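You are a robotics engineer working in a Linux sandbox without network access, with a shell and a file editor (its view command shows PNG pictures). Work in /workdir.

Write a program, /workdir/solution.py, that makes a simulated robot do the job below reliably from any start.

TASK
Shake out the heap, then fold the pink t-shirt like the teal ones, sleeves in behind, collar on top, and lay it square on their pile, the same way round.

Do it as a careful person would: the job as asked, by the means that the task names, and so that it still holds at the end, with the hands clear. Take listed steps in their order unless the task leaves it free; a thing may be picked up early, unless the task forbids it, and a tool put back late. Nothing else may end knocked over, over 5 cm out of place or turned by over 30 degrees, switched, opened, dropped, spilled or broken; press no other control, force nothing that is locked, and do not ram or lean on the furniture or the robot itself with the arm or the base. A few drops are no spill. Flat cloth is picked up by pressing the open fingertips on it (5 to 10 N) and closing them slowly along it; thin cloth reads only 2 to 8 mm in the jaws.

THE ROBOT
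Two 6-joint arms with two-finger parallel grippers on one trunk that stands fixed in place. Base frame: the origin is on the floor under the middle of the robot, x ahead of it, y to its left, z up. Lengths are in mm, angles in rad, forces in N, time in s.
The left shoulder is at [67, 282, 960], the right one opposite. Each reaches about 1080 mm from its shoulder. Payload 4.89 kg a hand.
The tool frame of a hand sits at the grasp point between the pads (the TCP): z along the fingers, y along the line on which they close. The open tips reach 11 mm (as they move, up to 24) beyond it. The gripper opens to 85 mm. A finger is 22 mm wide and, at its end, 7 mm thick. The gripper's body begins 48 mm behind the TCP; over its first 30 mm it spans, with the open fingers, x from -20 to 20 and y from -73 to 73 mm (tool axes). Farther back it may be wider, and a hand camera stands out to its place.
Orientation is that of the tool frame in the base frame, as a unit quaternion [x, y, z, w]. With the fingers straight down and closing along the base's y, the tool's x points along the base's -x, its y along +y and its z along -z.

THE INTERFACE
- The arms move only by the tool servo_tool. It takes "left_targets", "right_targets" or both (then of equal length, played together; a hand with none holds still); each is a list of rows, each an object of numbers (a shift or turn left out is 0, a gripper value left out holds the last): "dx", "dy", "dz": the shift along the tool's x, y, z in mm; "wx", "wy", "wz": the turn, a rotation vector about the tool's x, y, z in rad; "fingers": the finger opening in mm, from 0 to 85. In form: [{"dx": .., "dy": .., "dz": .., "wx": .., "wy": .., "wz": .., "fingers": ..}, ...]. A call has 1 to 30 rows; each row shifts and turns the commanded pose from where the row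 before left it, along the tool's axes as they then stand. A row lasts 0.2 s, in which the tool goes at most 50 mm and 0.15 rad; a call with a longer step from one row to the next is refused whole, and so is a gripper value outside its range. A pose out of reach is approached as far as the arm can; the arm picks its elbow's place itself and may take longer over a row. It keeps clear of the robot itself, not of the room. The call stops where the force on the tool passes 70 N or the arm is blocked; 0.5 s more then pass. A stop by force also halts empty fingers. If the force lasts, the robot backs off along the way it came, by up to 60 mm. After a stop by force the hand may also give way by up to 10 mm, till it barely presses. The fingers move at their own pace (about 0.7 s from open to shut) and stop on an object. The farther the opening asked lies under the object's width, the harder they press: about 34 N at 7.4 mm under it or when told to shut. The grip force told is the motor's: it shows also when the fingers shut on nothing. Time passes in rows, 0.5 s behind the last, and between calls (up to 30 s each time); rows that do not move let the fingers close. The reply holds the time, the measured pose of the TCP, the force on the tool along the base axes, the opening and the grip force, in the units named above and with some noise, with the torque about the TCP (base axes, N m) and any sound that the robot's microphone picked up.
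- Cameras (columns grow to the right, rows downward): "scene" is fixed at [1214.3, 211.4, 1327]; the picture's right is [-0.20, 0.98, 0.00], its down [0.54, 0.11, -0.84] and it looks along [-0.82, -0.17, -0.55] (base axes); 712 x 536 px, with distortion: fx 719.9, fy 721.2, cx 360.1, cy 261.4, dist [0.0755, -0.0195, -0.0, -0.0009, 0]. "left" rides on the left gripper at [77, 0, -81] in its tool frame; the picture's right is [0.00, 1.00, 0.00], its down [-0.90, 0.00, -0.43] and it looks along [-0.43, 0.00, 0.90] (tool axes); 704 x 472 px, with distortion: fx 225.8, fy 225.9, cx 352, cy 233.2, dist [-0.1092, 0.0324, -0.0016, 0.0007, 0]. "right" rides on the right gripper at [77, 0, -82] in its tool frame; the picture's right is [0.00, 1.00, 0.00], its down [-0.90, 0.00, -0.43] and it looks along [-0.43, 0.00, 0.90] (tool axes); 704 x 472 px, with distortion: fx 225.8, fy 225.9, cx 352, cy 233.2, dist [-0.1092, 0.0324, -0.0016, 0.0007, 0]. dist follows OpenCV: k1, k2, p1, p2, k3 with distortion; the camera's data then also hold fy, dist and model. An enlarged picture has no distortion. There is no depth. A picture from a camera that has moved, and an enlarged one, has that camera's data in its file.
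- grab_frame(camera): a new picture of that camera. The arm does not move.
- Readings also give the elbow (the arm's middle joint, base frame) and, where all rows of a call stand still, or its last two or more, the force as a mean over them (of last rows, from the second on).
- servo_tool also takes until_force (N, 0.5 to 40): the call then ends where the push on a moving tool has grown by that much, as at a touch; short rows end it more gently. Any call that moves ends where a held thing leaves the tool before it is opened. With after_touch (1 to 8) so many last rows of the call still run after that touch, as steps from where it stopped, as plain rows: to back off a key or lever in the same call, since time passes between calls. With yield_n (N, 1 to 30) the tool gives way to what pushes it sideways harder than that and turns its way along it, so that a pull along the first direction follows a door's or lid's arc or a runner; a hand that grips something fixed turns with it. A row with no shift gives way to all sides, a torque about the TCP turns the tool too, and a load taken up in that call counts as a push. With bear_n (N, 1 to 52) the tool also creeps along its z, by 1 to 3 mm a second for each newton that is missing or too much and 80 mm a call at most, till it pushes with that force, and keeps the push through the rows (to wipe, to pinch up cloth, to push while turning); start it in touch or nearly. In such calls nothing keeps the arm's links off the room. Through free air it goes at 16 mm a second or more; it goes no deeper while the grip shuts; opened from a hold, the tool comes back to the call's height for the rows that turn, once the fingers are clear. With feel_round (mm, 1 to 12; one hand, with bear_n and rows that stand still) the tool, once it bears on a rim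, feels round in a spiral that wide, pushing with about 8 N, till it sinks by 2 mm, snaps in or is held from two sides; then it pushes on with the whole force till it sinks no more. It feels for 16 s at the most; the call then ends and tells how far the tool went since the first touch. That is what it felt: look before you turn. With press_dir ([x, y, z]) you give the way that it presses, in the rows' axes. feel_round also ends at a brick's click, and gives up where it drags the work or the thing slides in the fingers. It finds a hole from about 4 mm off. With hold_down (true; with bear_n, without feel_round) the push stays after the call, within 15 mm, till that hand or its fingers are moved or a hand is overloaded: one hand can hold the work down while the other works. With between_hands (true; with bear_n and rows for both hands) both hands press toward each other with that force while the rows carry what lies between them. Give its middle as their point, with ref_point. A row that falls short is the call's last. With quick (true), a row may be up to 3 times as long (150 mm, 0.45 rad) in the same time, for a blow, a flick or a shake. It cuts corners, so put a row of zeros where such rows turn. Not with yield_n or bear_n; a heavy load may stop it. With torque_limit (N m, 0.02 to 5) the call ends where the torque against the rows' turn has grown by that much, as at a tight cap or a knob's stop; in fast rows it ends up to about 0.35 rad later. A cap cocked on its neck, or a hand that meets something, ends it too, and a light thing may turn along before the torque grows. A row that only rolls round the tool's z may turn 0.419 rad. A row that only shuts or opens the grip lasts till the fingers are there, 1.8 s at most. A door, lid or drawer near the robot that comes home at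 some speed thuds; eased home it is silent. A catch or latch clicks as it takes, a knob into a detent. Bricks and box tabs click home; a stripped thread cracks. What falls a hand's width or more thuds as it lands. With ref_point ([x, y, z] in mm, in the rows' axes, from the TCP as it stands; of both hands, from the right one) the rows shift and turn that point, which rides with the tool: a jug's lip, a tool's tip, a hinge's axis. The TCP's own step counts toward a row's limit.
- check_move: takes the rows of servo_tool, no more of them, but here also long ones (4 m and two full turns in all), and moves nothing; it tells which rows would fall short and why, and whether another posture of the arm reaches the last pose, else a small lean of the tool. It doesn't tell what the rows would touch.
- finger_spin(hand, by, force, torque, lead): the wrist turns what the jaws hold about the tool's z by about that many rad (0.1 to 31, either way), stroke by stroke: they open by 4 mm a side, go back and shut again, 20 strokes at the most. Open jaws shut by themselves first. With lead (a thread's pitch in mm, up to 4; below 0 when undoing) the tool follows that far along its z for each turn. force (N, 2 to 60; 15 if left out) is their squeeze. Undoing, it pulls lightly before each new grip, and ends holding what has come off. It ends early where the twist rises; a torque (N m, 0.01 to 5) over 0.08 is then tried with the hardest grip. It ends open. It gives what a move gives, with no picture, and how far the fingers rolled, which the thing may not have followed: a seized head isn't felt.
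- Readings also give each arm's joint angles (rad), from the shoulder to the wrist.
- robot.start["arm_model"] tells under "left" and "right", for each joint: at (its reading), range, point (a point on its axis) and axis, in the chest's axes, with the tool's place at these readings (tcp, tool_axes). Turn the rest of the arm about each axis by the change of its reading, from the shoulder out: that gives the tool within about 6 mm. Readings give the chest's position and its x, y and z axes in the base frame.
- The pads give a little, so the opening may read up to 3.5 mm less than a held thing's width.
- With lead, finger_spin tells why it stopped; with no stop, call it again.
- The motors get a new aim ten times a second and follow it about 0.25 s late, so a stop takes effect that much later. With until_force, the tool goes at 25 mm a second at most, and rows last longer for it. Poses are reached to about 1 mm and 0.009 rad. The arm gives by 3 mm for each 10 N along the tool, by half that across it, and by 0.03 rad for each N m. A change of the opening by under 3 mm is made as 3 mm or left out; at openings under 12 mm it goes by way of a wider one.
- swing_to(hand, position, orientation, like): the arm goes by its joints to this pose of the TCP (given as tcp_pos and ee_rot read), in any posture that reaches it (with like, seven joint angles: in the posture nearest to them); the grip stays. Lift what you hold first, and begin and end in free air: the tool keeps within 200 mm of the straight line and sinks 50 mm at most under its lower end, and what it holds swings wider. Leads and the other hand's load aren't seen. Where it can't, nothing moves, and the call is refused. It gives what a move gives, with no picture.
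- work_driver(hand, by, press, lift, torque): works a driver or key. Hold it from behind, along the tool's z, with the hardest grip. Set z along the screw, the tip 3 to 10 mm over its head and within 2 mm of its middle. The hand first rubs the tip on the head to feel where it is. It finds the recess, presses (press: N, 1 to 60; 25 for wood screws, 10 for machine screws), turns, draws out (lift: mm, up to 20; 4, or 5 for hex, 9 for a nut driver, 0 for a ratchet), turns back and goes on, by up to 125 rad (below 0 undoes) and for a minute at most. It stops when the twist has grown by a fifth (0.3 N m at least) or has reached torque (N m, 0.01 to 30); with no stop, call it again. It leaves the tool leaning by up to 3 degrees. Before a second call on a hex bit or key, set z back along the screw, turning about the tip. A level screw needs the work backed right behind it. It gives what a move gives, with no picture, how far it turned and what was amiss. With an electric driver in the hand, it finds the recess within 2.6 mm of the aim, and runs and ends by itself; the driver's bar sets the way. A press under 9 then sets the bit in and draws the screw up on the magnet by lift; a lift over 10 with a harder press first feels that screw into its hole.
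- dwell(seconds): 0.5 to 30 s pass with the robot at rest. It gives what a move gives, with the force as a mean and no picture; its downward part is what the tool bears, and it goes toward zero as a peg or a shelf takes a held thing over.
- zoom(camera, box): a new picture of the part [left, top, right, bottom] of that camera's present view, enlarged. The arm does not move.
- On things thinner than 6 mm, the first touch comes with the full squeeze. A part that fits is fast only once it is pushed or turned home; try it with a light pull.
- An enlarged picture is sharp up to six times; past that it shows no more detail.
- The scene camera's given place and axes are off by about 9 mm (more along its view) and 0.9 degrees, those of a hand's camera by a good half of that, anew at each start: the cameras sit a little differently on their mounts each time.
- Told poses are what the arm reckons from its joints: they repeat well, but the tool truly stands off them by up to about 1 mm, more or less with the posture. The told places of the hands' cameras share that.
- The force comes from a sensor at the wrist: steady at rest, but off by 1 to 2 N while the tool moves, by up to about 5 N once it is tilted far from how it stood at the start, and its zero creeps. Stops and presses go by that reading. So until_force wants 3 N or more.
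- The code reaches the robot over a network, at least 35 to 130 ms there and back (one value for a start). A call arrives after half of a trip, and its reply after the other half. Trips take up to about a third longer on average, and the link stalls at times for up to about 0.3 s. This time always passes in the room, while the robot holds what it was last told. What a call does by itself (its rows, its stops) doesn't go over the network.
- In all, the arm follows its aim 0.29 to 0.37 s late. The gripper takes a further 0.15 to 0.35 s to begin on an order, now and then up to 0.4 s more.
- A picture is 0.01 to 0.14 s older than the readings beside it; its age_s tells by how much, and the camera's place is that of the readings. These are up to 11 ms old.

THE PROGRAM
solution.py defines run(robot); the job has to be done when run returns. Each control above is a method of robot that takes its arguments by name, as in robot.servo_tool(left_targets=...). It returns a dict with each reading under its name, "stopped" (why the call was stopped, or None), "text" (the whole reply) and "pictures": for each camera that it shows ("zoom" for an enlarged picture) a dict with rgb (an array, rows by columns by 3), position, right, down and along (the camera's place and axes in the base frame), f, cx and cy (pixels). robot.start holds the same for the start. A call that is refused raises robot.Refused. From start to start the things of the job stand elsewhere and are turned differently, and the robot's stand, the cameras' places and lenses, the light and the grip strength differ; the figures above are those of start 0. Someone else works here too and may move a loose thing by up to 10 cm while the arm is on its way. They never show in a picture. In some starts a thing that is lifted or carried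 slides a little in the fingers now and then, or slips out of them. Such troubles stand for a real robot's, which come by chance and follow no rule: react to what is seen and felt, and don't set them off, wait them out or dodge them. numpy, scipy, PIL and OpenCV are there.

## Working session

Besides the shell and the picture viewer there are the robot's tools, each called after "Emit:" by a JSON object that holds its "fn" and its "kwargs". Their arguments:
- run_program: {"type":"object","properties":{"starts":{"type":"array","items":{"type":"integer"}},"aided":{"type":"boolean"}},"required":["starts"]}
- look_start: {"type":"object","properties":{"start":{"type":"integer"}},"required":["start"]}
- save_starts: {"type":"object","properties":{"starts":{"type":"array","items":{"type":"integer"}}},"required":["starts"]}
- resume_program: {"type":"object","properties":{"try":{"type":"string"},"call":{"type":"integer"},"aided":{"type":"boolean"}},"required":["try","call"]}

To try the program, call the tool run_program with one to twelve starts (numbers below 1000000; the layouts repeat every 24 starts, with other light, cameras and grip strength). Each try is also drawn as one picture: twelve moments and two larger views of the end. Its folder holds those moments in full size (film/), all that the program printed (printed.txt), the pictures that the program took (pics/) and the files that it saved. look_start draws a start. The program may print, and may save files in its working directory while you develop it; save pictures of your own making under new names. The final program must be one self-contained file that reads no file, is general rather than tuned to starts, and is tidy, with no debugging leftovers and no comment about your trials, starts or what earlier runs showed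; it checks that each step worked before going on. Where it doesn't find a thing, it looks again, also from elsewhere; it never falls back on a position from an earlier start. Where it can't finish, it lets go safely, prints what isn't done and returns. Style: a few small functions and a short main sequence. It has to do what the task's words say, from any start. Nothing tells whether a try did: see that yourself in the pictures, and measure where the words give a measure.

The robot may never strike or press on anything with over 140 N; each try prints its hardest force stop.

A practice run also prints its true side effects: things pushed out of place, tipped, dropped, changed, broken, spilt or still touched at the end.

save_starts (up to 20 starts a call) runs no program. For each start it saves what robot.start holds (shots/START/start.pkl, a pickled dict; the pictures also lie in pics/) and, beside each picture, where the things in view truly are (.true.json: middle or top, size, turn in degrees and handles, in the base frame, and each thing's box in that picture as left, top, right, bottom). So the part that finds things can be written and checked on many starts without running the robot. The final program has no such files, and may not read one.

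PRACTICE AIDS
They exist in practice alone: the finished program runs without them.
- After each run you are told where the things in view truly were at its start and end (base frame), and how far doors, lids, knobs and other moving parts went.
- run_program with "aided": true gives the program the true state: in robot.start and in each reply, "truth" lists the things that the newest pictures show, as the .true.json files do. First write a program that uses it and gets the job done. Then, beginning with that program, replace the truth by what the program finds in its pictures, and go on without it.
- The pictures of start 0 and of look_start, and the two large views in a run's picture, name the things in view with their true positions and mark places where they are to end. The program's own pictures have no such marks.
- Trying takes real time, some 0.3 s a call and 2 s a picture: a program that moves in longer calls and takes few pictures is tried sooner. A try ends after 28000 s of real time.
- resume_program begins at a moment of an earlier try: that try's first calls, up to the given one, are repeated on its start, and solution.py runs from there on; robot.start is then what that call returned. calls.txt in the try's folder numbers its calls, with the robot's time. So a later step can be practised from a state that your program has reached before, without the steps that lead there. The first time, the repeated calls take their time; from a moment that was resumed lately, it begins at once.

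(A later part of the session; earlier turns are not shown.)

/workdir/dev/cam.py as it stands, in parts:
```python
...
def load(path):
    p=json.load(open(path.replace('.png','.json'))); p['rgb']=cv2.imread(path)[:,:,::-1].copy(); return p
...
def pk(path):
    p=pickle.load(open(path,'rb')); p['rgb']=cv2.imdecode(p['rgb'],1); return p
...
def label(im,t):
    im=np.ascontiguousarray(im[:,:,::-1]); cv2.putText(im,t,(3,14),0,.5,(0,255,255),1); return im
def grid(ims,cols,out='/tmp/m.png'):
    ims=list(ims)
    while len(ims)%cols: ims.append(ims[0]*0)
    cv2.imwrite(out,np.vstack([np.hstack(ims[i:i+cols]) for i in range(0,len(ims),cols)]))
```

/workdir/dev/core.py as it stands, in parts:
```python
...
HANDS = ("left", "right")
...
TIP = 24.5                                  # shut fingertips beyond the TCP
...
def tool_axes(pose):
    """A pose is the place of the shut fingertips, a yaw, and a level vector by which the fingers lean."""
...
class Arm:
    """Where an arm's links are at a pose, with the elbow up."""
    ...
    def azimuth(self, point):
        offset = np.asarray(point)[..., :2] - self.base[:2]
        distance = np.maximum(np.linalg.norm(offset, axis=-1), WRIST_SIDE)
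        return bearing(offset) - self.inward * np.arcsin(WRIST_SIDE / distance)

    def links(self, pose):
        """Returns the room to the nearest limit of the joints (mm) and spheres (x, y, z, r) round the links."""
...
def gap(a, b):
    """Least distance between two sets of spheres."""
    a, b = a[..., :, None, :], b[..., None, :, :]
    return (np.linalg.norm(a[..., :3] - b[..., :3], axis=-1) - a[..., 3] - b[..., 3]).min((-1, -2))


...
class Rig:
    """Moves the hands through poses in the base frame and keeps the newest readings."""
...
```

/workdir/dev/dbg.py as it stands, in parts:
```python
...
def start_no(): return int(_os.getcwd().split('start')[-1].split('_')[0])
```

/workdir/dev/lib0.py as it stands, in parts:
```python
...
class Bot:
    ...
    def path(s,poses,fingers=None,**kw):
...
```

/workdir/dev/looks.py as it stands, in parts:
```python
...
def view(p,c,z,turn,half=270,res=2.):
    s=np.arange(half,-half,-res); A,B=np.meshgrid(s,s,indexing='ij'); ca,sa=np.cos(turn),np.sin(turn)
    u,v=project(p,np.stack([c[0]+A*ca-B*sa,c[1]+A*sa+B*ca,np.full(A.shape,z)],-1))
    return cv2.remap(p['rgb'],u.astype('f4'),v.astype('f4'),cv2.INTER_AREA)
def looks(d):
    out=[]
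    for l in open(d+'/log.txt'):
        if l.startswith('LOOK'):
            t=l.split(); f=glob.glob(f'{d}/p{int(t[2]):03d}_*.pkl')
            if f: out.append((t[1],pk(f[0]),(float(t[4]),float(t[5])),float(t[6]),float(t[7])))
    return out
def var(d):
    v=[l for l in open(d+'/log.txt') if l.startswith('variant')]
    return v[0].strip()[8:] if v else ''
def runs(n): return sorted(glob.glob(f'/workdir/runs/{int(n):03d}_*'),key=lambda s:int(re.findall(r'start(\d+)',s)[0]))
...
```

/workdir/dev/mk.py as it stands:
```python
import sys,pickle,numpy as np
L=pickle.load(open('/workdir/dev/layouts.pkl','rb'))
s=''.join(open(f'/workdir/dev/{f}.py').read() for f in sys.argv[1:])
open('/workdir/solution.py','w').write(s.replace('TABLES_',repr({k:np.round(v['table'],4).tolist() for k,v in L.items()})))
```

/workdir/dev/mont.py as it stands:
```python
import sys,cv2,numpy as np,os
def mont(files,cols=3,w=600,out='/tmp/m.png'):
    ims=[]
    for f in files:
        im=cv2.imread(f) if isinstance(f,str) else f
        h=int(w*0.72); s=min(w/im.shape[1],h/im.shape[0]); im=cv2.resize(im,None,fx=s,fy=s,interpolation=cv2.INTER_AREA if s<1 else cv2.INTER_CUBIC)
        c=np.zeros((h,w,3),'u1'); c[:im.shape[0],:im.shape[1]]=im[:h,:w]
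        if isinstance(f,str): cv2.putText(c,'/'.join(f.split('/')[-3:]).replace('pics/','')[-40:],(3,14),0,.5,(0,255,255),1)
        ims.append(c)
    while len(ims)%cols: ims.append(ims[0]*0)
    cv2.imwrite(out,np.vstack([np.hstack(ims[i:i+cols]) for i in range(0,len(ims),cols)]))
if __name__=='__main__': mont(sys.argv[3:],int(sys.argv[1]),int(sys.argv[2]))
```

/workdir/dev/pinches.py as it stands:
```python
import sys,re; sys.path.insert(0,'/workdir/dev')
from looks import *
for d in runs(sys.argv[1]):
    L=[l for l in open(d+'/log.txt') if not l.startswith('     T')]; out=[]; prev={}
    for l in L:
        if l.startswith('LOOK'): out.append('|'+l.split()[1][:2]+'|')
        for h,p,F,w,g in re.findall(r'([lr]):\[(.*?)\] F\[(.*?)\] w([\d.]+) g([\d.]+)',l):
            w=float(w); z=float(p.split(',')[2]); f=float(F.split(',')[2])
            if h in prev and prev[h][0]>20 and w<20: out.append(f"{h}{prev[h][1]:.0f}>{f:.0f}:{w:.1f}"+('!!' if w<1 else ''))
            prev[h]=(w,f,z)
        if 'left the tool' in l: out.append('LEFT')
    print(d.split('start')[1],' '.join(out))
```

Emit:
{"fn": "run_program", "kwargs": {"starts": [582,620,643,652,688,709,726,764,787,798,836,845], "aided": true}}

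```text
start 582: the program crashed; ended at 16 s after 12 calls; force stops 0; side effects: none; picture: runs/009_start582/film.png
truly, at the start (base frame, mm): pink t-shirt middle [595.0, -150.0, 773.0], its own corners (two of the hem, then the upper outer ends) [[578.0, -56.0, 746.0], [554.0, -141.0, 742.0], [520.0, -225.0, 742.0], [691.0, -116.0, 741.0]], the middle of its top edge [626.0, -241.0, 755.0], 23% lying open; folded teal t-shirt middle [551.0, 271.0, 779.0], turned -178.0 degrees; folded teal t-shirt middle [546.0, 264.0, 759.0], turned 179.0 degrees; laundry board middle [547.0, 264.0, 744.0], turned -179.0 degrees
truly, at the end (base frame, mm): pink t-shirt middle [595.0, -150.0, 773.0], its own corners (two of the hem, then the upper outer ends) [[578.0, -56.0, 746.0], [554.0, -141.0, 742.0], [520.0, -225.0, 742.0], [691.0, -116.0, 741.0]], the middle of its top edge [626.0, -241.0, 755.0], 23% lying open; folded teal t-shirt middle [546.0, 264.0, 759.0], turned 179.0 degrees; laundry board middle [547.0, 264.0, 744.0], turned -179.0 degrees; folded teal t-shirt middle [551.0, 271.0, 779.0], turned -178.0 degrees
Traceback (most recent call last):
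  File "solution.py", line 544, in run
    shake_out(rig,H,a); spread(rig,H,a,0); O,a=sides(rig,H,a,sv)
    ~~~~~~~~~^^^^^^^^^
  File "solution.py", line 449, in shake_out
    pinch(rig,W,w=45,top=150,retry={far:u3,OTHER[far]:u2})
    ~~~~~^^^^^^^^^^^^^^^^^^^^^^^^^^^^^^^^^^^^^^^^^^^^^^^^^
  File "solution.py", line 402, in pinch
    else: travel(rig,hover,fingers=w,top=top)
          ~~~~~~^^^^^^^^^^^^^^^^^^^^^^^^^^^^^
  File "solution.py", line 354, in travel
    if np.linalg.norm(m[:3]-targets[h][:3])>15: LOG('SHORT',h,np.round(m,2),np.round(targets[h],2)); raise Trouble('short')
                                                                                                     ^^^^^^^^^^^^^^^^^^^^^^
<run_path>.Trouble: short

start 620: the program ran to its end; ended at 142 s after 89 calls; force stops 0; side effects: none; picture: runs/009_start620/film.png
truly, at the start (base frame, mm): pink t-shirt middle [420.0, 11.0, 773.0], its own corners (two of the hem, then the upper outer ends) [[425.0, 106.0, 746.0], [382.0, 28.0, 742.0], [330.0, -45.0, 742.0], [521.0, 21.0, 741.0]], the middle of its top edge [429.0, -85.0, 755.0], 23% lying open; folded teal t-shirt middle [456.0, 429.0, 779.0], turned -178.0 degrees; folded teal t-shirt middle [451.0, 423.0, 759.0], turned 179.0 degrees; laundry board middle [452.0, 422.0, 744.0], turned -179.0 degrees
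truly, at the end (base frame, mm): pink t-shirt middle [460.0, 431.0, 805.0], its own corners (two of the hem, then the upper outer ends) [[489.0, 342.0, 800.0], [408.0, 316.0, 801.0], [412.0, 486.0, 800.0], [487.0, 432.0, 795.0]], the middle of its top edge [459.0, 350.0, 823.0], 27% lying open; folded teal t-shirt middle [456.0, 429.0, 779.0], turned -178.0 degrees; folded teal t-shirt middle [451.0, 423.0, 759.0], turned 179.0 degrees; laundry board middle [452.0, 422.0, 744.0], turned -179.0 degrees

start 643: the program ran to its end; ended at 119 s after 71 calls; force stops 0; side effects: none; picture: runs/009_start643/film.png
truly, at the start (base frame, mm): pink t-shirt middle [587.0, 67.0, 773.0], its own corners (two of the hem, then the upper outer ends) [[561.0, 159.0, 746.0], [545.0, 72.0, 742.0], [518.0, -14.0, 742.0], [679.0, 109.0, 741.0]], the middle of its top edge [624.0, -21.0, 755.0], 23% lying open; folded teal t-shirt middle [607.0, 459.0, 779.0], turned 174.0 degrees; folded teal t-shirt middle [601.0, 454.0, 759.0], turned 171.0 degrees; laundry board middle [602.0, 453.0, 744.0], turned 172.0 degrees
truly, at the end (base frame, mm): pink t-shirt middle [613.0, 466.0, 807.0], its own corners (two of the hem, then the upper outer ends) [[676.0, 362.0, 787.0], [544.0, 391.0, 799.0], [596.0, 472.0, 808.0], [700.0, 415.0, 768.0]], the middle of its top edge [562.0, 393.0, 820.0], 26% lying open; folded teal t-shirt middle [607.0, 459.0, 779.0], turned 174.0 degrees; folded teal t-shirt middle [601.0, 454.0, 759.0], turned 171.0 degrees; laundry board middle [602.0, 453.0, 744.0], turned 172.0 degrees

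start 652: the program ran to its end; ended at 150 s after 96 calls; force stops 0; side effects: none; picture: runs/009_start652/film.png
truly, at the start (base frame, mm): pink t-shirt middle [619.0, -5.0, 773.0], its own corners (two of the hem, then the upper outer ends) [[562.0, 71.0, 746.0], [579.0, -16.0, 742.0], [586.0, -106.0, 742.0], [690.0, 68.0, 741.0]], the middle of its top edge [687.0, -73.0, 755.0], 22% lying open; folded teal t-shirt middle [647.0, 456.0, 779.0], turned -176.0 degrees; folded teal t-shirt middle [642.0, 450.0, 759.0], turned -179.0 degrees; laundry board middle [643.0, 449.0, 744.0], turned -178.0 degrees
truly, at the end (base frame, mm): pink t-shirt middle [643.0, 379.0, 789.0], its own corners (two of the hem, then the upper outer ends) [[657.0, 207.0, 742.0], [577.0, 390.0, 791.0], [636.0, 522.0, 790.0], [643.0, 328.0, 758.0]], the middle of its top edge [720.0, 387.0, 792.0], 35% lying open; folded teal t-shirt middle [647.0, 456.0, 779.0], turned -176.0 degrees; folded teal t-shirt middle [642.0, 450.0, 759.0], turned -179.0 degrees; laundry board middle [643.0, 449.0, 744.0], turned -178.0 degrees

start 688: the program ran to its end; ended at 155 s after 97 calls; force stops 0; side effects: none; picture: runs/009_start688/film.png
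truly, at the start (base frame, mm): pink t-shirt middle [615.0, -207.0, 773.0], its own corners (two of the hem, then the upper outer ends) [[626.0, -112.0, 746.0], [578.0, -187.0, 742.0], [520.0, -256.0, 742.0], [716.0, -204.0, 741.0]], the middle of its top edge [616.0, -303.0, 755.0], 23% lying open; folded teal t-shirt middle [557.0, 240.0, 779.0], turned 170.0 degrees; folded teal t-shirt middle [551.0, 235.0, 759.0], turned 167.0 degrees; laundry board middle [552.0, 234.0, 744.0], turned 169.0 degrees
truly, at the end (base frame, mm): pink t-shirt middle [555.0, 248.0, 811.0], its own corners (two of the hem, then the upper outer ends) [[554.0, 203.0, 791.0], [530.0, 179.0, 792.0], [534.0, 283.0, 807.0], [576.0, 261.0, 812.0]], the middle of its top edge [523.0, 153.0, 797.0], 23% lying open; folded teal t-shirt middle [557.0, 240.0, 779.0], turned 170.0 degrees; folded teal t-shirt middle [551.0, 235.0, 759.0], turned 167.0 degrees; laundry board middle [552.0, 234.0, 744.0], turned 169.0 degrees

start 709: the program crashed; ended at 20 s after 13 calls; force stops 0; side effects: none; picture: runs/009_start709/film.png
truly, at the start (base frame, mm): pink t-shirt middle [754.0, 69.0, 773.0], its own corners (two of the hem, then the upper outer ends) [[765.0, 164.0, 746.0], [717.0, 90.0, 742.0], [659.0, 20.0, 742.0], [855.0, 72.0, 741.0]], the middle of its top edge [755.0, -27.0, 755.0], 23% lying open; folded teal t-shirt middle [697.0, 472.0, 779.0], turned 172.0 degrees; folded teal t-shirt middle [690.0, 467.0, 759.0], turned 170.0 degrees
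truly, at the end (base frame, mm): pink t-shirt middle [754.0, 69.0, 773.0], its own corners (two of the hem, then the upper outer ends) [[765.0, 164.0, 746.0], [717.0, 90.0, 742.0], [659.0, 20.0, 742.0], [855.0, 72.0, 741.0]], the middle of its top edge [755.0, -27.0, 755.0], 23% lying open; folded teal t-shirt middle [697.0, 472.0, 779.0], turned 172.0 degrees; folded teal t-shirt middle [690.0, 467.0, 759.0], turned 170.0 degrees; laundry board middle [692.0, 466.0, 744.0], turned 171.0 degrees
Traceback (most recent call last):
  File "solution.py", line 544, in run
    shake_out(rig,H,a); spread(rig,H,a,0); O,a=sides(rig,H,a,sv)
    ~~~~~~~~~^^^^^^^^^
  File "solution.py", line 449, in shake_out
    pinch(rig,W,w=45,top=150,retry={far:u3,OTHER[far]:u2})
    ~~~~~^^^^^^^^^^^^^^^^^^^^^^^^^^^^^^^^^^^^^^^^^^^^^^^^^
  File "solution.py", line 402, in pinch
    else: travel(rig,hover,fingers=w,top=top)
          ~~~~~~^^^^^^^^^^^^^^^^^^^^^^^^^^^^^
  File "solution.py", line 354, in travel
    if np.linalg.norm(m[:3]-targets[h][:3])>15: LOG('SHORT',h,np.round(m,2),np.round(targets[h],2)); raise Trouble('short')
                                                                                                     ^^^^^^^^^^^^^^^^^^^^^^
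<run_path>.Trouble: short

start 726: the program crashed; ended at 16 s after 12 calls; force stops 0; side effects: none; picture: runs/009_start726/film.png
truly, at the start (base frame, mm): pink t-shirt middle [595.0, -150.0, 773.0], its own corners (two of the hem, then the upper outer ends) [[578.0, -56.0, 746.0], [554.0, -141.0, 742.0], [520.0, -225.0, 742.0], [691.0, -116.0, 741.0]], the middle of its top edge [626.0, -241.0, 755.0], 23% lying open; folded teal t-shirt middle [551.0, 271.0, 779.0], turned -178.0 degrees; folded teal t-shirt middle [546.0, 264.0, 759.0], turned 179.0 degrees; laundry board middle [547.0, 264.0, 744.0], turned -179.0 degrees
truly, at the end (base frame, mm): pink t-shirt middle [595.0, -150.0, 773.0], its own corners (two of the hem, then the upper outer ends) [[578.0, -56.0, 746.0], [554.0, -141.0, 742.0], [520.0, -225.0, 742.0], [691.0, -116.0, 741.0]], the middle of its top edge [626.0, -241.0, 755.0], 23% lying open; folded teal t-shirt middle [546.0, 264.0, 759.0], turned 179.0 degrees; laundry board middle [547.0, 264.0, 744.0], turned -179.0 degrees; folded teal t-shirt middle [551.0, 271.0, 779.0], turned -178.0 degrees
Traceback (most recent call last):
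  File "solution.py", line 544, in run
    shake_out(rig,H,a); spread(rig,H,a,0); O,a=sides(rig,H,a,sv)
    ~~~~~~~~~^^^^^^^^^
  File "solution.py", line 449, in shake_out
    pinch(rig,W,w=45,top=150,retry={far:u3,OTHER[far]:u2})
    ~~~~~^^^^^^^^^^^^^^^^^^^^^^^^^^^^^^^^^^^^^^^^^^^^^^^^^
  File "solution.py", line 402, in pinch
    else: travel(rig,hover,fingers=w,top=top)
          ~~~~~~^^^^^^^^^^^^^^^^^^^^^^^^^^^^^
  File "solution.py", line 354, in travel
    if np.linalg.norm(m[:3]-targets[h][:3])>15: LOG('SHORT',h,np.round(m,2),np.round(targets[h],2)); raise Trouble('short')
                                                                                                     ^^^^^^^^^^^^^^^^^^^^^^
<run_path>.Trouble: short

start 764: the program ran to its end; ended at 132 s after 87 calls; force stops 0; side effects: none; picture: runs/009_start764/film.png
truly, at the start (base frame, mm): pink t-shirt middle [420.0, 11.0, 773.0], its own corners (two of the hem, then the upper outer ends) [[425.0, 106.0, 746.0], [382.0, 28.0, 742.0], [330.0, -45.0, 742.0], [521.0, 22.0, 741.0]], the middle of its top edge [429.0, -85.0, 755.0], 23% lying open; folded teal t-shirt middle [456.0, 429.0, 779.0], turned -178.0 degrees; folded teal t-shirt middle [451.0, 423.0, 759.0], turned 179.0 degrees; laundry board middle [452.0, 422.0, 744.0], turned -179.0 degrees
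truly, at the end (base frame, mm): pink t-shirt middle [448.0, 438.0, 802.0], its own corners (two of the hem, then the upper outer ends) [[476.0, 340.0, 799.0], [392.0, 342.0, 799.0], [444.0, 451.0, 798.0], [498.0, 468.0, 798.0]], the middle of its top edge [438.0, 350.0, 796.0], 29% lying open; folded teal t-shirt middle [456.0, 429.0, 779.0], turned -178.0 degrees; folded teal t-shirt middle [451.0, 423.0, 759.0], turned 179.0 degrees; laundry board middle [452.0, 422.0, 744.0], turned -179.0 degrees

start 787: the program ran to its end; ended at 117 s after 72 calls; force stops 0; side effects: none; picture: runs/009_start787/film.png
truly, at the start (base frame, mm): pink t-shirt middle [587.0, 67.0, 773.0], its own corners (two of the hem, then the upper outer ends) [[561.0, 159.0, 746.0], [545.0, 71.0, 742.0], [518.0, -14.0, 742.0], [679.0, 109.0, 741.0]], the middle of its top edge [624.0, -21.0, 755.0], 23% lying open; folded teal t-shirt middle [607.0, 459.0, 779.0], turned 174.0 degrees; folded teal t-shirt middle [601.0, 454.0, 759.0], turned 171.0 degrees; laundry board middle [602.0, 453.0, 744.0], turned 172.0 degrees
truly, at the end (base frame, mm): pink t-shirt middle [601.0, 469.0, 809.0], its own corners (two of the hem, then the upper outer ends) [[660.0, 425.0, 791.0], [569.0, 420.0, 793.0], [605.0, 465.0, 801.0], [661.0, 387.0, 791.0]], the middle of its top edge [593.0, 422.0, 791.0], 26% lying open; folded teal t-shirt middle [607.0, 459.0, 779.0], turned 174.0 degrees; folded teal t-shirt middle [601.0, 454.0, 759.0], turned 171.0 degrees; laundry board middle [602.0, 453.0, 744.0], turned 172.0 degrees

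start 798: the program crashed; ended at 38 s after 23 calls; force stops 0; side effects: none; picture: runs/009_start798/film.png
truly, at the start (base frame, mm): pink t-shirt middle [595.0, -149.0, 773.0], its own corners (two of the hem, then the upper outer ends) [[578.0, -55.0, 746.0], [554.0, -141.0, 742.0], [520.0, -225.0, 742.0], [691.0, -116.0, 741.0]], the middle of its top edge [626.0, -241.0, 755.0], 23% lying open; folded teal t-shirt middle [551.0, 271.0, 779.0], turned -178.0 degrees; folded teal t-shirt middle [546.0, 264.0, 759.0], turned 179.0 degrees; laundry board middle [547.0, 264.0, 744.0], turned -179.0 degrees
truly, at the end (base frame, mm): pink t-shirt middle [594.0, -98.0, 747.0], its own corners (two of the hem, then the upper outer ends) [[733.0, -264.0, 742.0], [450.0, -266.0, 750.0], [374.0, -26.0, 738.0], [800.0, -15.0, 757.0]], the middle of its top edge [592.0, -118.0, 746.0], 68% lying open
Traceback (most recent call last):
  File "solution.py", line 544, in run
    shake_out(rig,H,a); spread(rig,H,a,0); O,a=sides(rig,H,a,sv)
                        ~~~~~~^^^^^^^^^^^
  File "solution.py", line 464, in spread
    pinch(rig,W,{h:dd for h in HANDS})
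    ~~~~~^^^^^^^^^^^^^^^^^^^^^^^^^^^^^
  File "solution.py", line 402, in pinch
    else: travel(rig,hover,fingers=w,top=top)
          ~~~~~~^^^^^^^^^^^^^^^^^^^^^^^^^^^^^
  File "solution.py", line 354, in travel
    if np.linalg.norm(m[:3]-targets[h][:3])>15: LOG('SHORT',h,np.round(m,2),np.round(targets[h],2)); raise Trouble('short')
                                                                                                     ^^^^^^^^^^^^^^^^^^^^^^
<run_path>.Trouble: short

start 836: the program ran to its end; ended at 131 s after 89 calls; force stops 0; side effects: none; picture: runs/009_start836/film.png
truly, at the start (base frame, mm): pink t-shirt middle [420.0, 11.0, 773.0], its own corners (two of the hem, then the upper outer ends) [[425.0, 106.0, 746.0], [382.0, 28.0, 742.0], [330.0, -45.0, 742.0], [521.0, 21.0, 741.0]], the middle of its top edge [429.0, -85.0, 755.0], 23% lying open; folded teal t-shirt middle [456.0, 429.0, 779.0], turned -178.0 degrees; folded teal t-shirt middle [451.0, 423.0, 759.0], turned 179.0 degrees; laundry board middle [452.0, 422.0, 744.0], turned -179.0 degrees
truly, at the end (base frame, mm): pink t-shirt middle [446.0, 432.0, 810.0], its own corners (two of the hem, then the upper outer ends) [[479.0, 410.0, 791.0], [365.0, 380.0, 793.0], [434.0, 415.0, 798.0], [514.0, 372.0, 791.0]], the middle of its top edge [470.0, 372.0, 791.0], 27% lying open; folded teal t-shirt middle [456.0, 429.0, 779.0], turned -178.0 degrees; folded teal t-shirt middle [451.0, 423.0, 759.0], turned 179.0 degrees; laundry board middle [452.0, 422.0, 744.0], turned -179.0 degrees

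start 845: the program ran to its end; ended at 121 s after 72 calls; force stops 0; side effects: none; picture: runs/009_start845/film.png
truly, at the start (base frame, mm): pink t-shirt middle [744.0, 71.0, 773.0], its own corners (two of the hem, then the upper outer ends) [[741.0, 167.0, 746.0], [704.0, 86.0, 742.0], [657.0, 9.0, 742.0], [843.0, 89.0, 741.0]], the middle of its top edge [759.0, -24.0, 755.0], 23% lying open; folded teal t-shirt middle [701.0, 478.0, 779.0], turned -177.0 degrees; folded teal t-shirt middle [696.0, 471.0, 759.0], turned -180.0 degrees; laundry board middle [697.0, 471.0, 744.0], turned -179.0 degrees
truly, at the end (base frame, mm): pink t-shirt middle [705.0, 471.0, 805.0], its own corners (two of the hem, then the upper outer ends) [[804.0, 389.0, 782.0], [672.0, 399.0, 797.0], [678.0, 419.0, 801.0], [769.0, 452.0, 800.0]], the middle of its top edge [690.0, 379.0, 796.0], 28% lying open; folded teal t-shirt middle [701.0, 478.0, 779.0], turned -177.0 degrees; folded teal t-shirt middle [696.0, 472.0, 759.0], turned -180.0 degrees; laundry board middle [697.0, 471.0, 744.0], turned -179.0 degrees
```

```bash
cd /workdir; for s in 582 709 798; do grep -v "^     T" runs/009_start$s/log.txt | tail -5 | cut -c1-420; done; grep -h "delta\|hem err" runs/009_*/log.txt | tr -d '\n' | sed 's/array//g; s/, dtype=int32//g; s/delta left/\nL/g'; echo; python3 dev/pinches.py 9; python3 dev/looks.py 9 1 2 3 4 7 8 10 11 -t flat,strip,strip2,half,placed -r 2.2 -H 230
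```

```text
plan [4.1, 1.8] 1
travel gaps [-12 -14  -9  -9  -9]
11 t 13.8 dt3 rows 5 r:[683.7, -113.0, 809.1] F[0.0, 0.2, -0.4] w45.2 g0.1 
12 t 16.0 dt5 rows 8 l:[539.4, -153.0, 913.0] F[0.0, 1.0, -0.1] w45.2 g0.0 
SHORT left [ 5.4550e+02 -1.4703e+02  8.9004e+02  6.9000e-01  2.5000e-01  2.5000e-01] [ 5.3111e+02 -2.0719e+02  7.8500e+02  7.7000e-01  2.9000e-01  2.8000e-01]
travel gaps [-27 -25 -67  15  15]
11 t 14.6 dt5 rows 7 l:[489.6, 420.1, 1084.7] F[0.5, 0.0, 0.0] w45.1 g0.0 
12 t 17.7 dt4 rows 8 r:[836.6, 76.5, 809.2] F[-1.0, 1.3, 1.0] w45.1 g0.1 
13 t 19.5 dt4 rows 7 l:[654.5, 100.7, 910.7] F[0.2, 0.3, -0.6] w45.1 g0.1 
SHORT left [6.6516e+02 1.0608e+02 8.8930e+02 4.4000e-01 4.5000e-01 2.3000e-01] [6.7434e+02 3.1390e+01 7.8500e+02 4.6000e-01 5.4000e-01 2.7000e-01]
22 zoom {'camera': 'right', 'box': [150, 0, 550, 290]}
hem err [array([-6, -3], dtype=int32), array([ 6, -6], dtype=int32)]
plan [1.3, 1.2] 0
23 t 37.9 dt5 rows 10 l:[720.5, -265.1, 838.2] F[-0.2, 0.1, -0.4] w43.7 g0.1 r:[457.1, -269.8, 839.5] F[0.3, 0.2, -0.3] w44.7 g0.1 
SHORT left [ 7.2528e+02 -2.6512e+02  8.1417e+02 -1.0000e-02  2.0000e-01 -0.0000e+00] [ 7.2598e+02 -2.7343e+02  7.8500e+02 -1.0000e-02  2.0000e-01 -0.0000e+00]

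L [-10.   -1.7   0. ] [-1.5  0.2]delta right [-4.4 -1.5  0. ] [2.6 5.2]
L [4.4 7.2 0. ] [-1.   1.7]delta right [-6.3 -8.4  0. ] [1.8 4.4]hem err [([-2,  0]), ([-1, -1])]
L [-0.7  3.7  0. ] [-2.2  2.3]delta right [-2.5  5.1  0. ] [-0.3  8.2]hem err [([-1,  0]), ([ 3, -1])]
L [6.9 0.9 0. ] [-2.1  1. ]delta right [-4.2 -7.   0. ] [-1.1  4.1]hem err [([  4, -29]), ([14, -7])]
L [6.8 2.1 0. ] [-1.9  1.8]delta right [-8.3  1.8  0. ] [1.4 5.2]hem err [([-3, -1]), ([ 0, -3])]
L [9.8 3.3 0. ] [-2.7  0.7]delta right [-7.6  2.9  0. ] [2.4 5.8]
L [ 0.4 -3.7  0. ] [-2.5  0.7]delta right [ 0.2 -2.1  0. ] [1.1 6.6]
L [-3.4  4.4  0. ] [-0.7  1.8]delta right [2.6 1.1 0. ] [2.7 5.7]hem err [([-6, -2]), ([-1,  0])]
L [2.6 2.1 0. ] [-2.3  2.9]delta right [ 9.9 -3.7  0. ] [1.3 6.9]hem err [([ 1, -3]), ([0, 2])]
L [10.1 -0.8  0. ] [-3.4  0.2]delta right [-6.5 -3.1  0. ] [0.3 6.4]hem err [([-6, -3]), ([ 6, -6])]
L [ 0.3 -1.5  0. ] [-1.7  0.6]delta right [-4.4 -7.2  0. ] [2.8 5.2]hem err [([-3, -5]), ([ 0, -3])]
L [ 1.7 -4.1  0. ] [-1.2  1.1]delta right [-4.1 -5.5  0. ] [7.8 7.6]hem err [([ 0, -6]), ([ 7, -2])]
582 |he|
620 |he| l11>12:3.8 r9>12:4.9 |la| l8>6:2.1 r7>6:1.8 |fl| r7>7:2.4 r7>9:2.8 l9>8:2.4 l7>8:3.1 |st| l9>11:2.4 r14>13:0.0!! r15>14:3.8 |ha| l7>8:4.5 |pl|
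643 |he| l9>10:4.5 r10>10:7.5 |la| l7>6:2.4 r7>10:1.5 |fl| l8>9:2.1 r8>7:2.1 l8>7:3.3 r7>8:2.1 |st| l11>13:2.7 r9>9:3.3 |ha| l6>6:4.5 |pl|
652 |he| l10>11:6.7 r8>9:4.0 |la| l6>8:2.1 r9>9:1.7 |fl| l6>7:2.1 l10>11:4.0 |st| r7>5:1.7 r8>10:2.1 |st| l8>12:2.3 r6>7:0.0!! r6>7:0.0!! r8>9:0.0!! |ha| l7>7:3.1 |pl|
688 |he| l6>5:4.5 r16>20:3.8 |la| l6>6:1.9 r11>12:1.9 |fl| r9>8:2.6 r10>14:1.9 r8>9:1.6 r10>11:1.9 |st| r10>15:3.5 |st| l13>14:0.0!! r10>13:1.9 l13>15:1.6 |ha| l6>7:3.2 |pl|
709 |he|
726 |he|
764 |he| l10>14:4.4 r10>10:4.4 |la| l5>7:2.0 r6>7:2.4 |fl| r5>5:2.0 r8>8:2.0 l9>7:2.0 l8>21:2.8 |st| l13>15:3.6 r7>8:3.6 |ha| l6>9:3.6 |pl|
787 |he| l7>8:4.7 r7>10:3.9 |la| l8>8:2.0 r9>9:2.3 |fl| l8>9:3.5 r8>7:2.3 l6>9:3.9 r6>6:2.0 |st| l11>13:5.5 r14>16:5.9 |ha| l7>6:3.9 |pl|
798 |he| l9>10:5.2 r7>6:3.6 |la|
836 |he| l11>11:4.7 r10>11:8.1 |la| l7>7:1.6 r7>8:1.6 |fl| r6>5:2.5 r7>6:1.9 l7>5:0.0!! l7>8:1.6 l7>5:1.9 |st| l11>8:6.5 r16>17:5.3 |ha| l7>8:4.0 |pl|
845 |he| l10>8:5.2 r6>8:8.1 |la| l6>7:1.9 r6>7:1.5 |fl| l8>8:3.0 r6>5:1.9 l8>9:4.4 r6>7:3.0 |st| l10>9:8.5 r15>17:3.0 |ha| l8>7:3.3 |pl|
```

View /tmp/m.png

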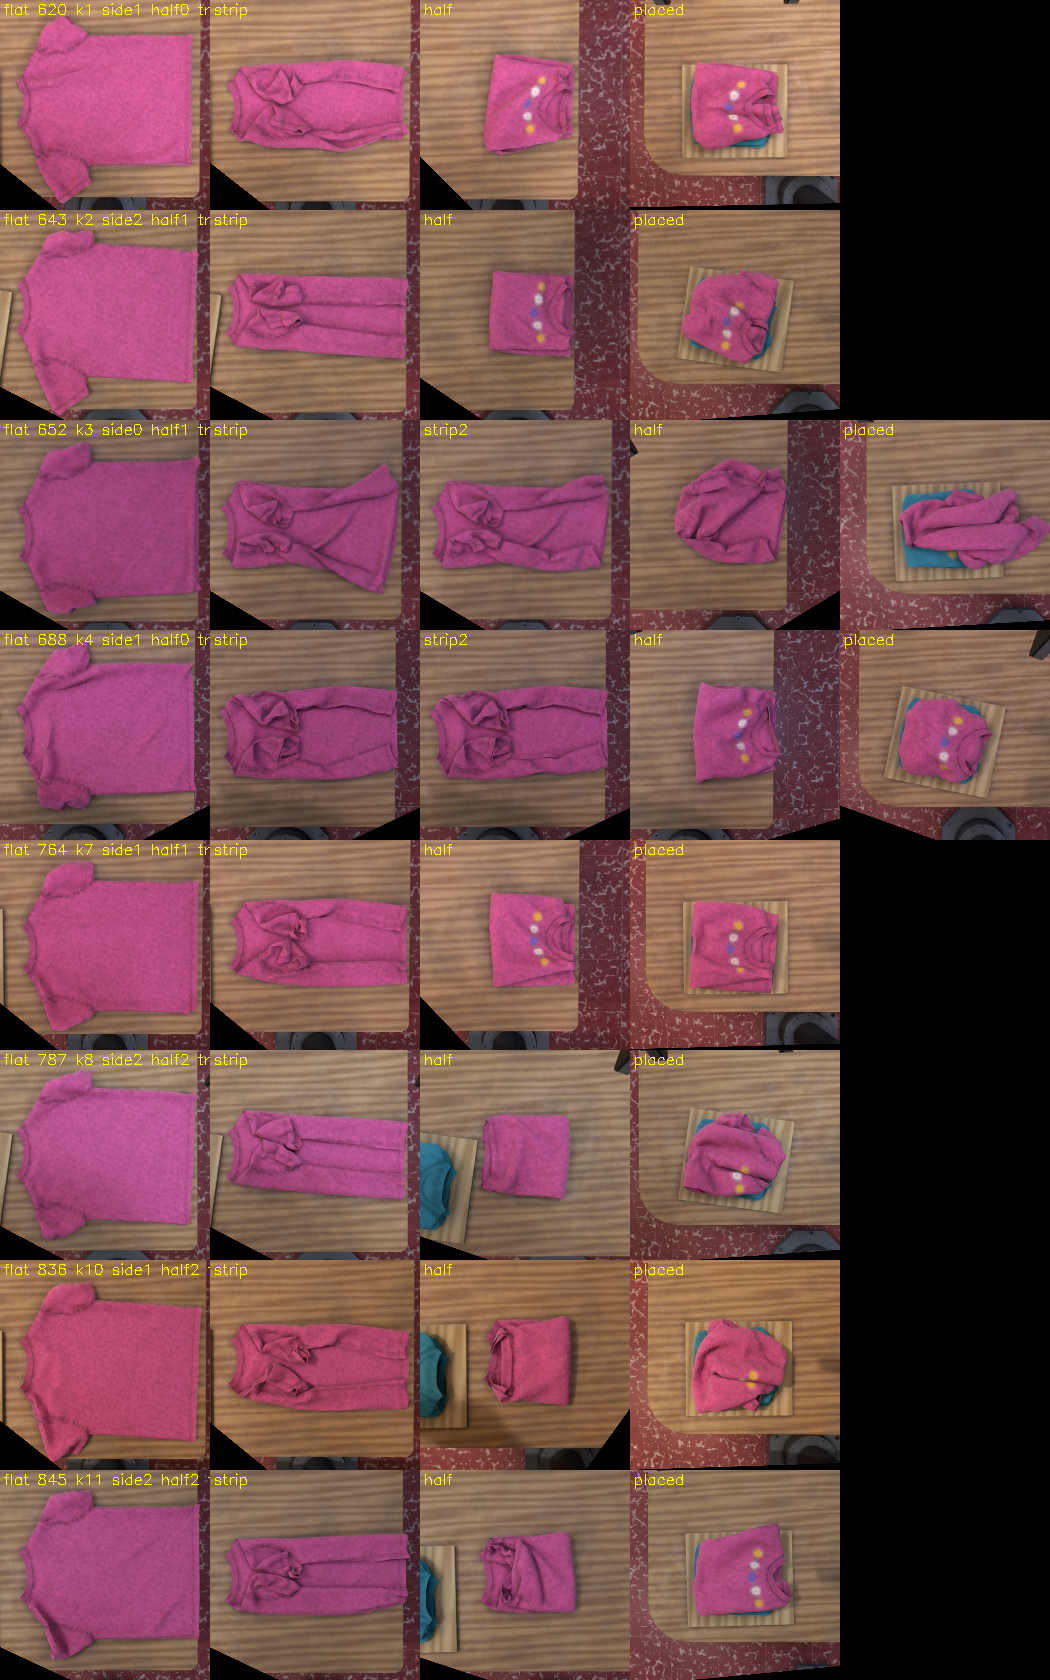

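```bash
cd /workdir && cat > dev/ends.py <<'EOF'
import sys,re; sys.path.insert(0,'/workdir/dev')
from looks import *
sel=[int(a) for a in sys.argv[2:]]; ims=[]
for i,d in enumerate(runs(sys.argv[1])):
    if sel and i not in sel: continue
    L=looks(d); r=[label(view(p,c,z+2,turn,160,1.),tag+' '+d.split('start')[1]+' '+var(d)) for tag,p,c,z,turn in L if tag in('half','placed')][-2:]
    for l in open(d+'/log.txt'):
        if l.startswith('SNAP'):
            p=pk(glob.glob(f'{d}/p{int(l.split()[1]):03d}_*.pkl')[0]); im=p['rgb']; h,w=im.shape[:2]; r.append(label(cv2.resize(im[:,(w-h)//2:(w+h)//2],(320,320),interpolation=cv2.INTER_AREA),''))
    if r: ims+=(r+[r[0]*0]*4)[:4]
grid(ims,4)
EOF
python3 dev/ends.py 9 1 2 4 7 11; grep -h widths runs/009_*/log.txt; cat runs/009_start798/calls.txt | tail -2 | cut -c1-300
```

```text
widths [(87, -78), (94, -90), (97, -103), (94, -97), (88, -96), (86, -93), (82, -81)]
widths [(91, -85), (90, -85), (86, -86), (84, -86), (80, -85), (80, -86), (77, -84)]
widths [(121, -70), (114, -147), (85, -119), (86, -92), (90, -79), (101, -80), (107, -83)]
widths [(102, -82), (97, -96), (100, -105), (97, -105), (91, -103), (89, -103), (82, -97)]
widths [(90, -85), (94, -90), (97, -94), (95, -97), (90, -96), (89, -92), (82, -81)]
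widths [(86, -84), (87, -84), (88, -84), (87, -83), (86, -81), (88, -79), (90, -75)]
widths [(91, -84), (94, -88), (96, -94), (93, -98), (83, -98), (83, -91), (79, -82)]
widths [(90, -66), (89, -80), (87, -85), (86, -85), (84, -83), (85, -80), (85, -77)]
22 34.4 s zoom
23 37.9 s servo_tool
```

View /tmp/m.png

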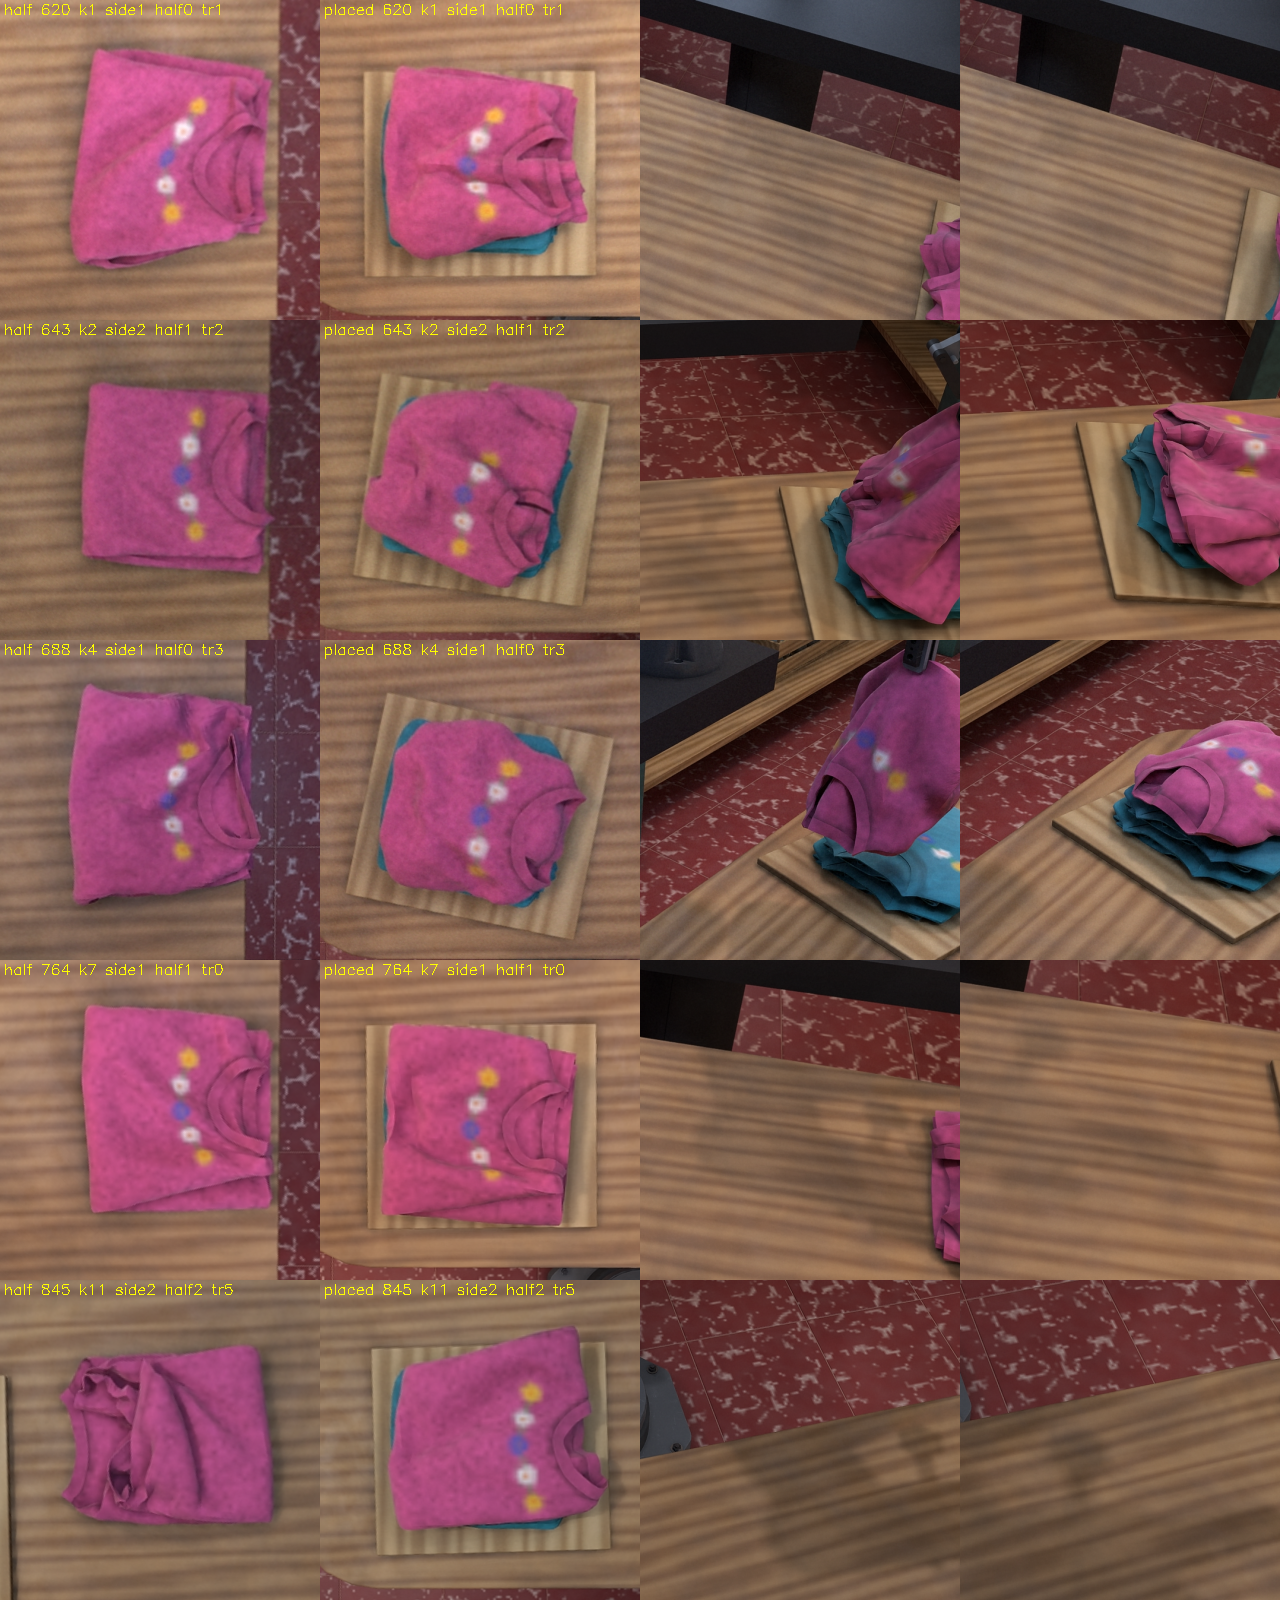

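```bash
cd /workdir && cat > /tmp/t.py <<'EOF'
import pickle
exec(open('/workdir/dev/core.py').read())
L=pickle.load(open('/workdir/dev/layouts.pkl','rb')); A={h:Arm(L[6]['start'],h) for h in HANDS}
for p in ([725.3,-265.1,814.2,0,.2,0],[726,-273.4,815,0,.2,0],[726,-273.4,785,0,.2,0],[726,-273.4,740,0,.2,0]): print(A['left'].links(np.array(p))[0])
l=np.array([665,106,889,.44,.45,.23])
for s in (709,582,798):
    print([x[:250] for x in open(f'/workdir/runs/009_start{s}/log.txt') if x.startswith('plan')])
EOF
python3 /tmp/t.py; ls runs/009_start709/film; python3 dev/mont.py 3 630 runs/009_start709/film/11_*.png runs/009_start582/film/11_*.png runs/009_start798/film/11_*.png
```

```text
-11.477916285218498
-18.263603777004846
-15.127809099553588
-12.468419078212719
['plan [4.8, 4.0] 1\n']
['plan [4.1, 1.8] 1\n']
['plan [4.2, 1.5] 1\n', 'plan [1.3, 1.2] 0\n']
00_0s.png
01_0s.png
02_7s.png
03_7s.png
04_7s.png
05_12s.png
06_12s.png
07_18s.png
08_18s.png
09_18s.png
10_20s.png
11_20s.png
```

View /tmp/m.png

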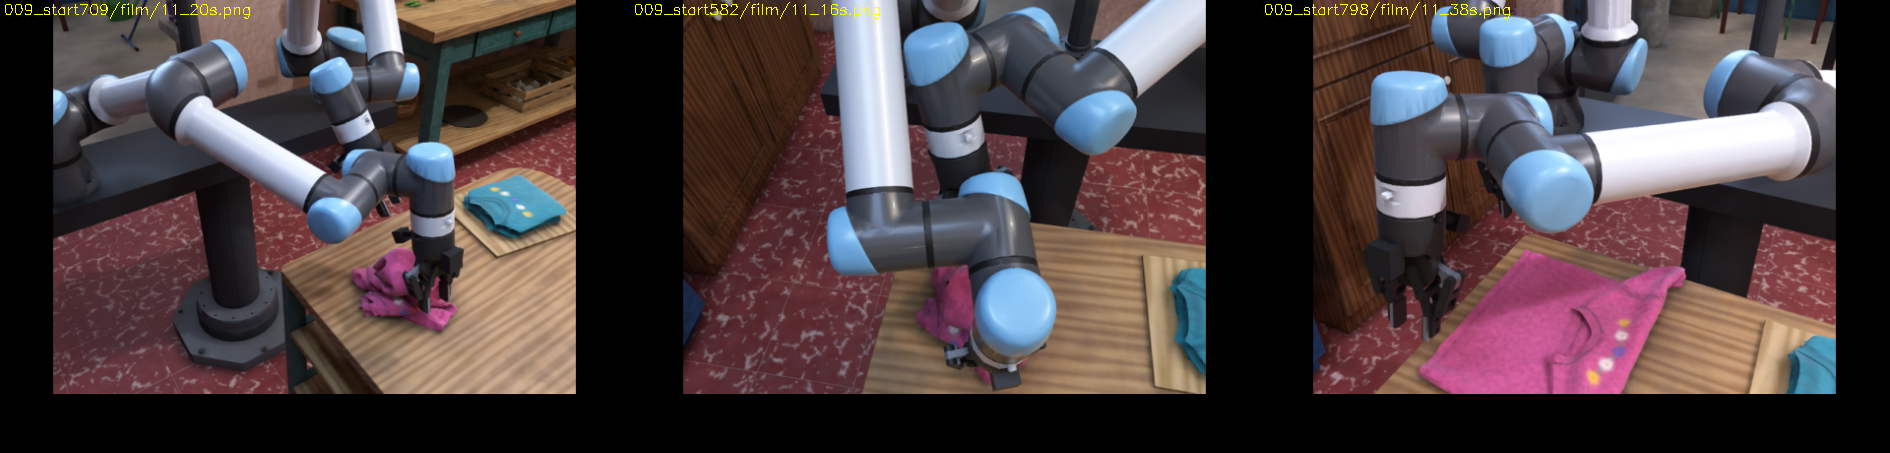

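```bash
cd /workdir && cat > dev/e7.py <<'EOF'
def rows_for(p0,path):
    poses=np.vstack([p0,path]); axes=tool_axes(poses)
    shift=np.einsum("nij,ni->nj",axes[:-1],np.diff(poses[:,:3]-TIP*axes[...,2],axis=0)); turn=Rotation.from_matrix(axes[:-1].transpose(0,2,1)@axes[1:]).as_rotvec()
    return [dict(zip(("dx","dy","dz","wx","wy","wz"),r)) for r in np.c_[shift,turn].tolist()]
def run(robot):
    rig=Rig(robot); rng=np.random.default_rng(start_no()); out=[]; n=0
    def rnd(h,c):
        while 1:
            p=np.r_[c+rng.uniform(-1,1,3)*[200,200,80],0,0,0]; p[3]=rig.arm[h].azimuth(p)+rng.uniform(-2.6,2.6); p[4:]=rng.normal(0,.25,2)
            if rig.arm[h].links(p)[0]>25: return p
    while n<40:
        c=np.array([rng.uniform(450,750),rng.uniform(-250,250),900]); T={h:rnd(h,c) for h in HANDS}
        paths={h:np.linspace(rig.pose[h],T[h],31)[1:] for h in HANDS}
        (r1,s1),(r2,s2)=(rig.arm[h].links(paths[h]) for h in HANDS); g=gap(s1,s2)
        if min(r1.min(),r2.min())<10 or g.min()>40 or g[0]<60: continue
        r=robot.check_move(**{h+'_targets':rows_for(rig.pose[h],paths[h]) for h in HANDS}); n+=1
        out.append((paths,g,r['text']))
    _pk.dump((out,{k:v for k,v in robot.start.items() if k!='pictures'},{k:v for k,v in r.items() if k!='pictures'}),open('probe.pkl','wb'))
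EOF
python3 dev/mk.py core plan see dbg e7
```

```text
(no output)
```

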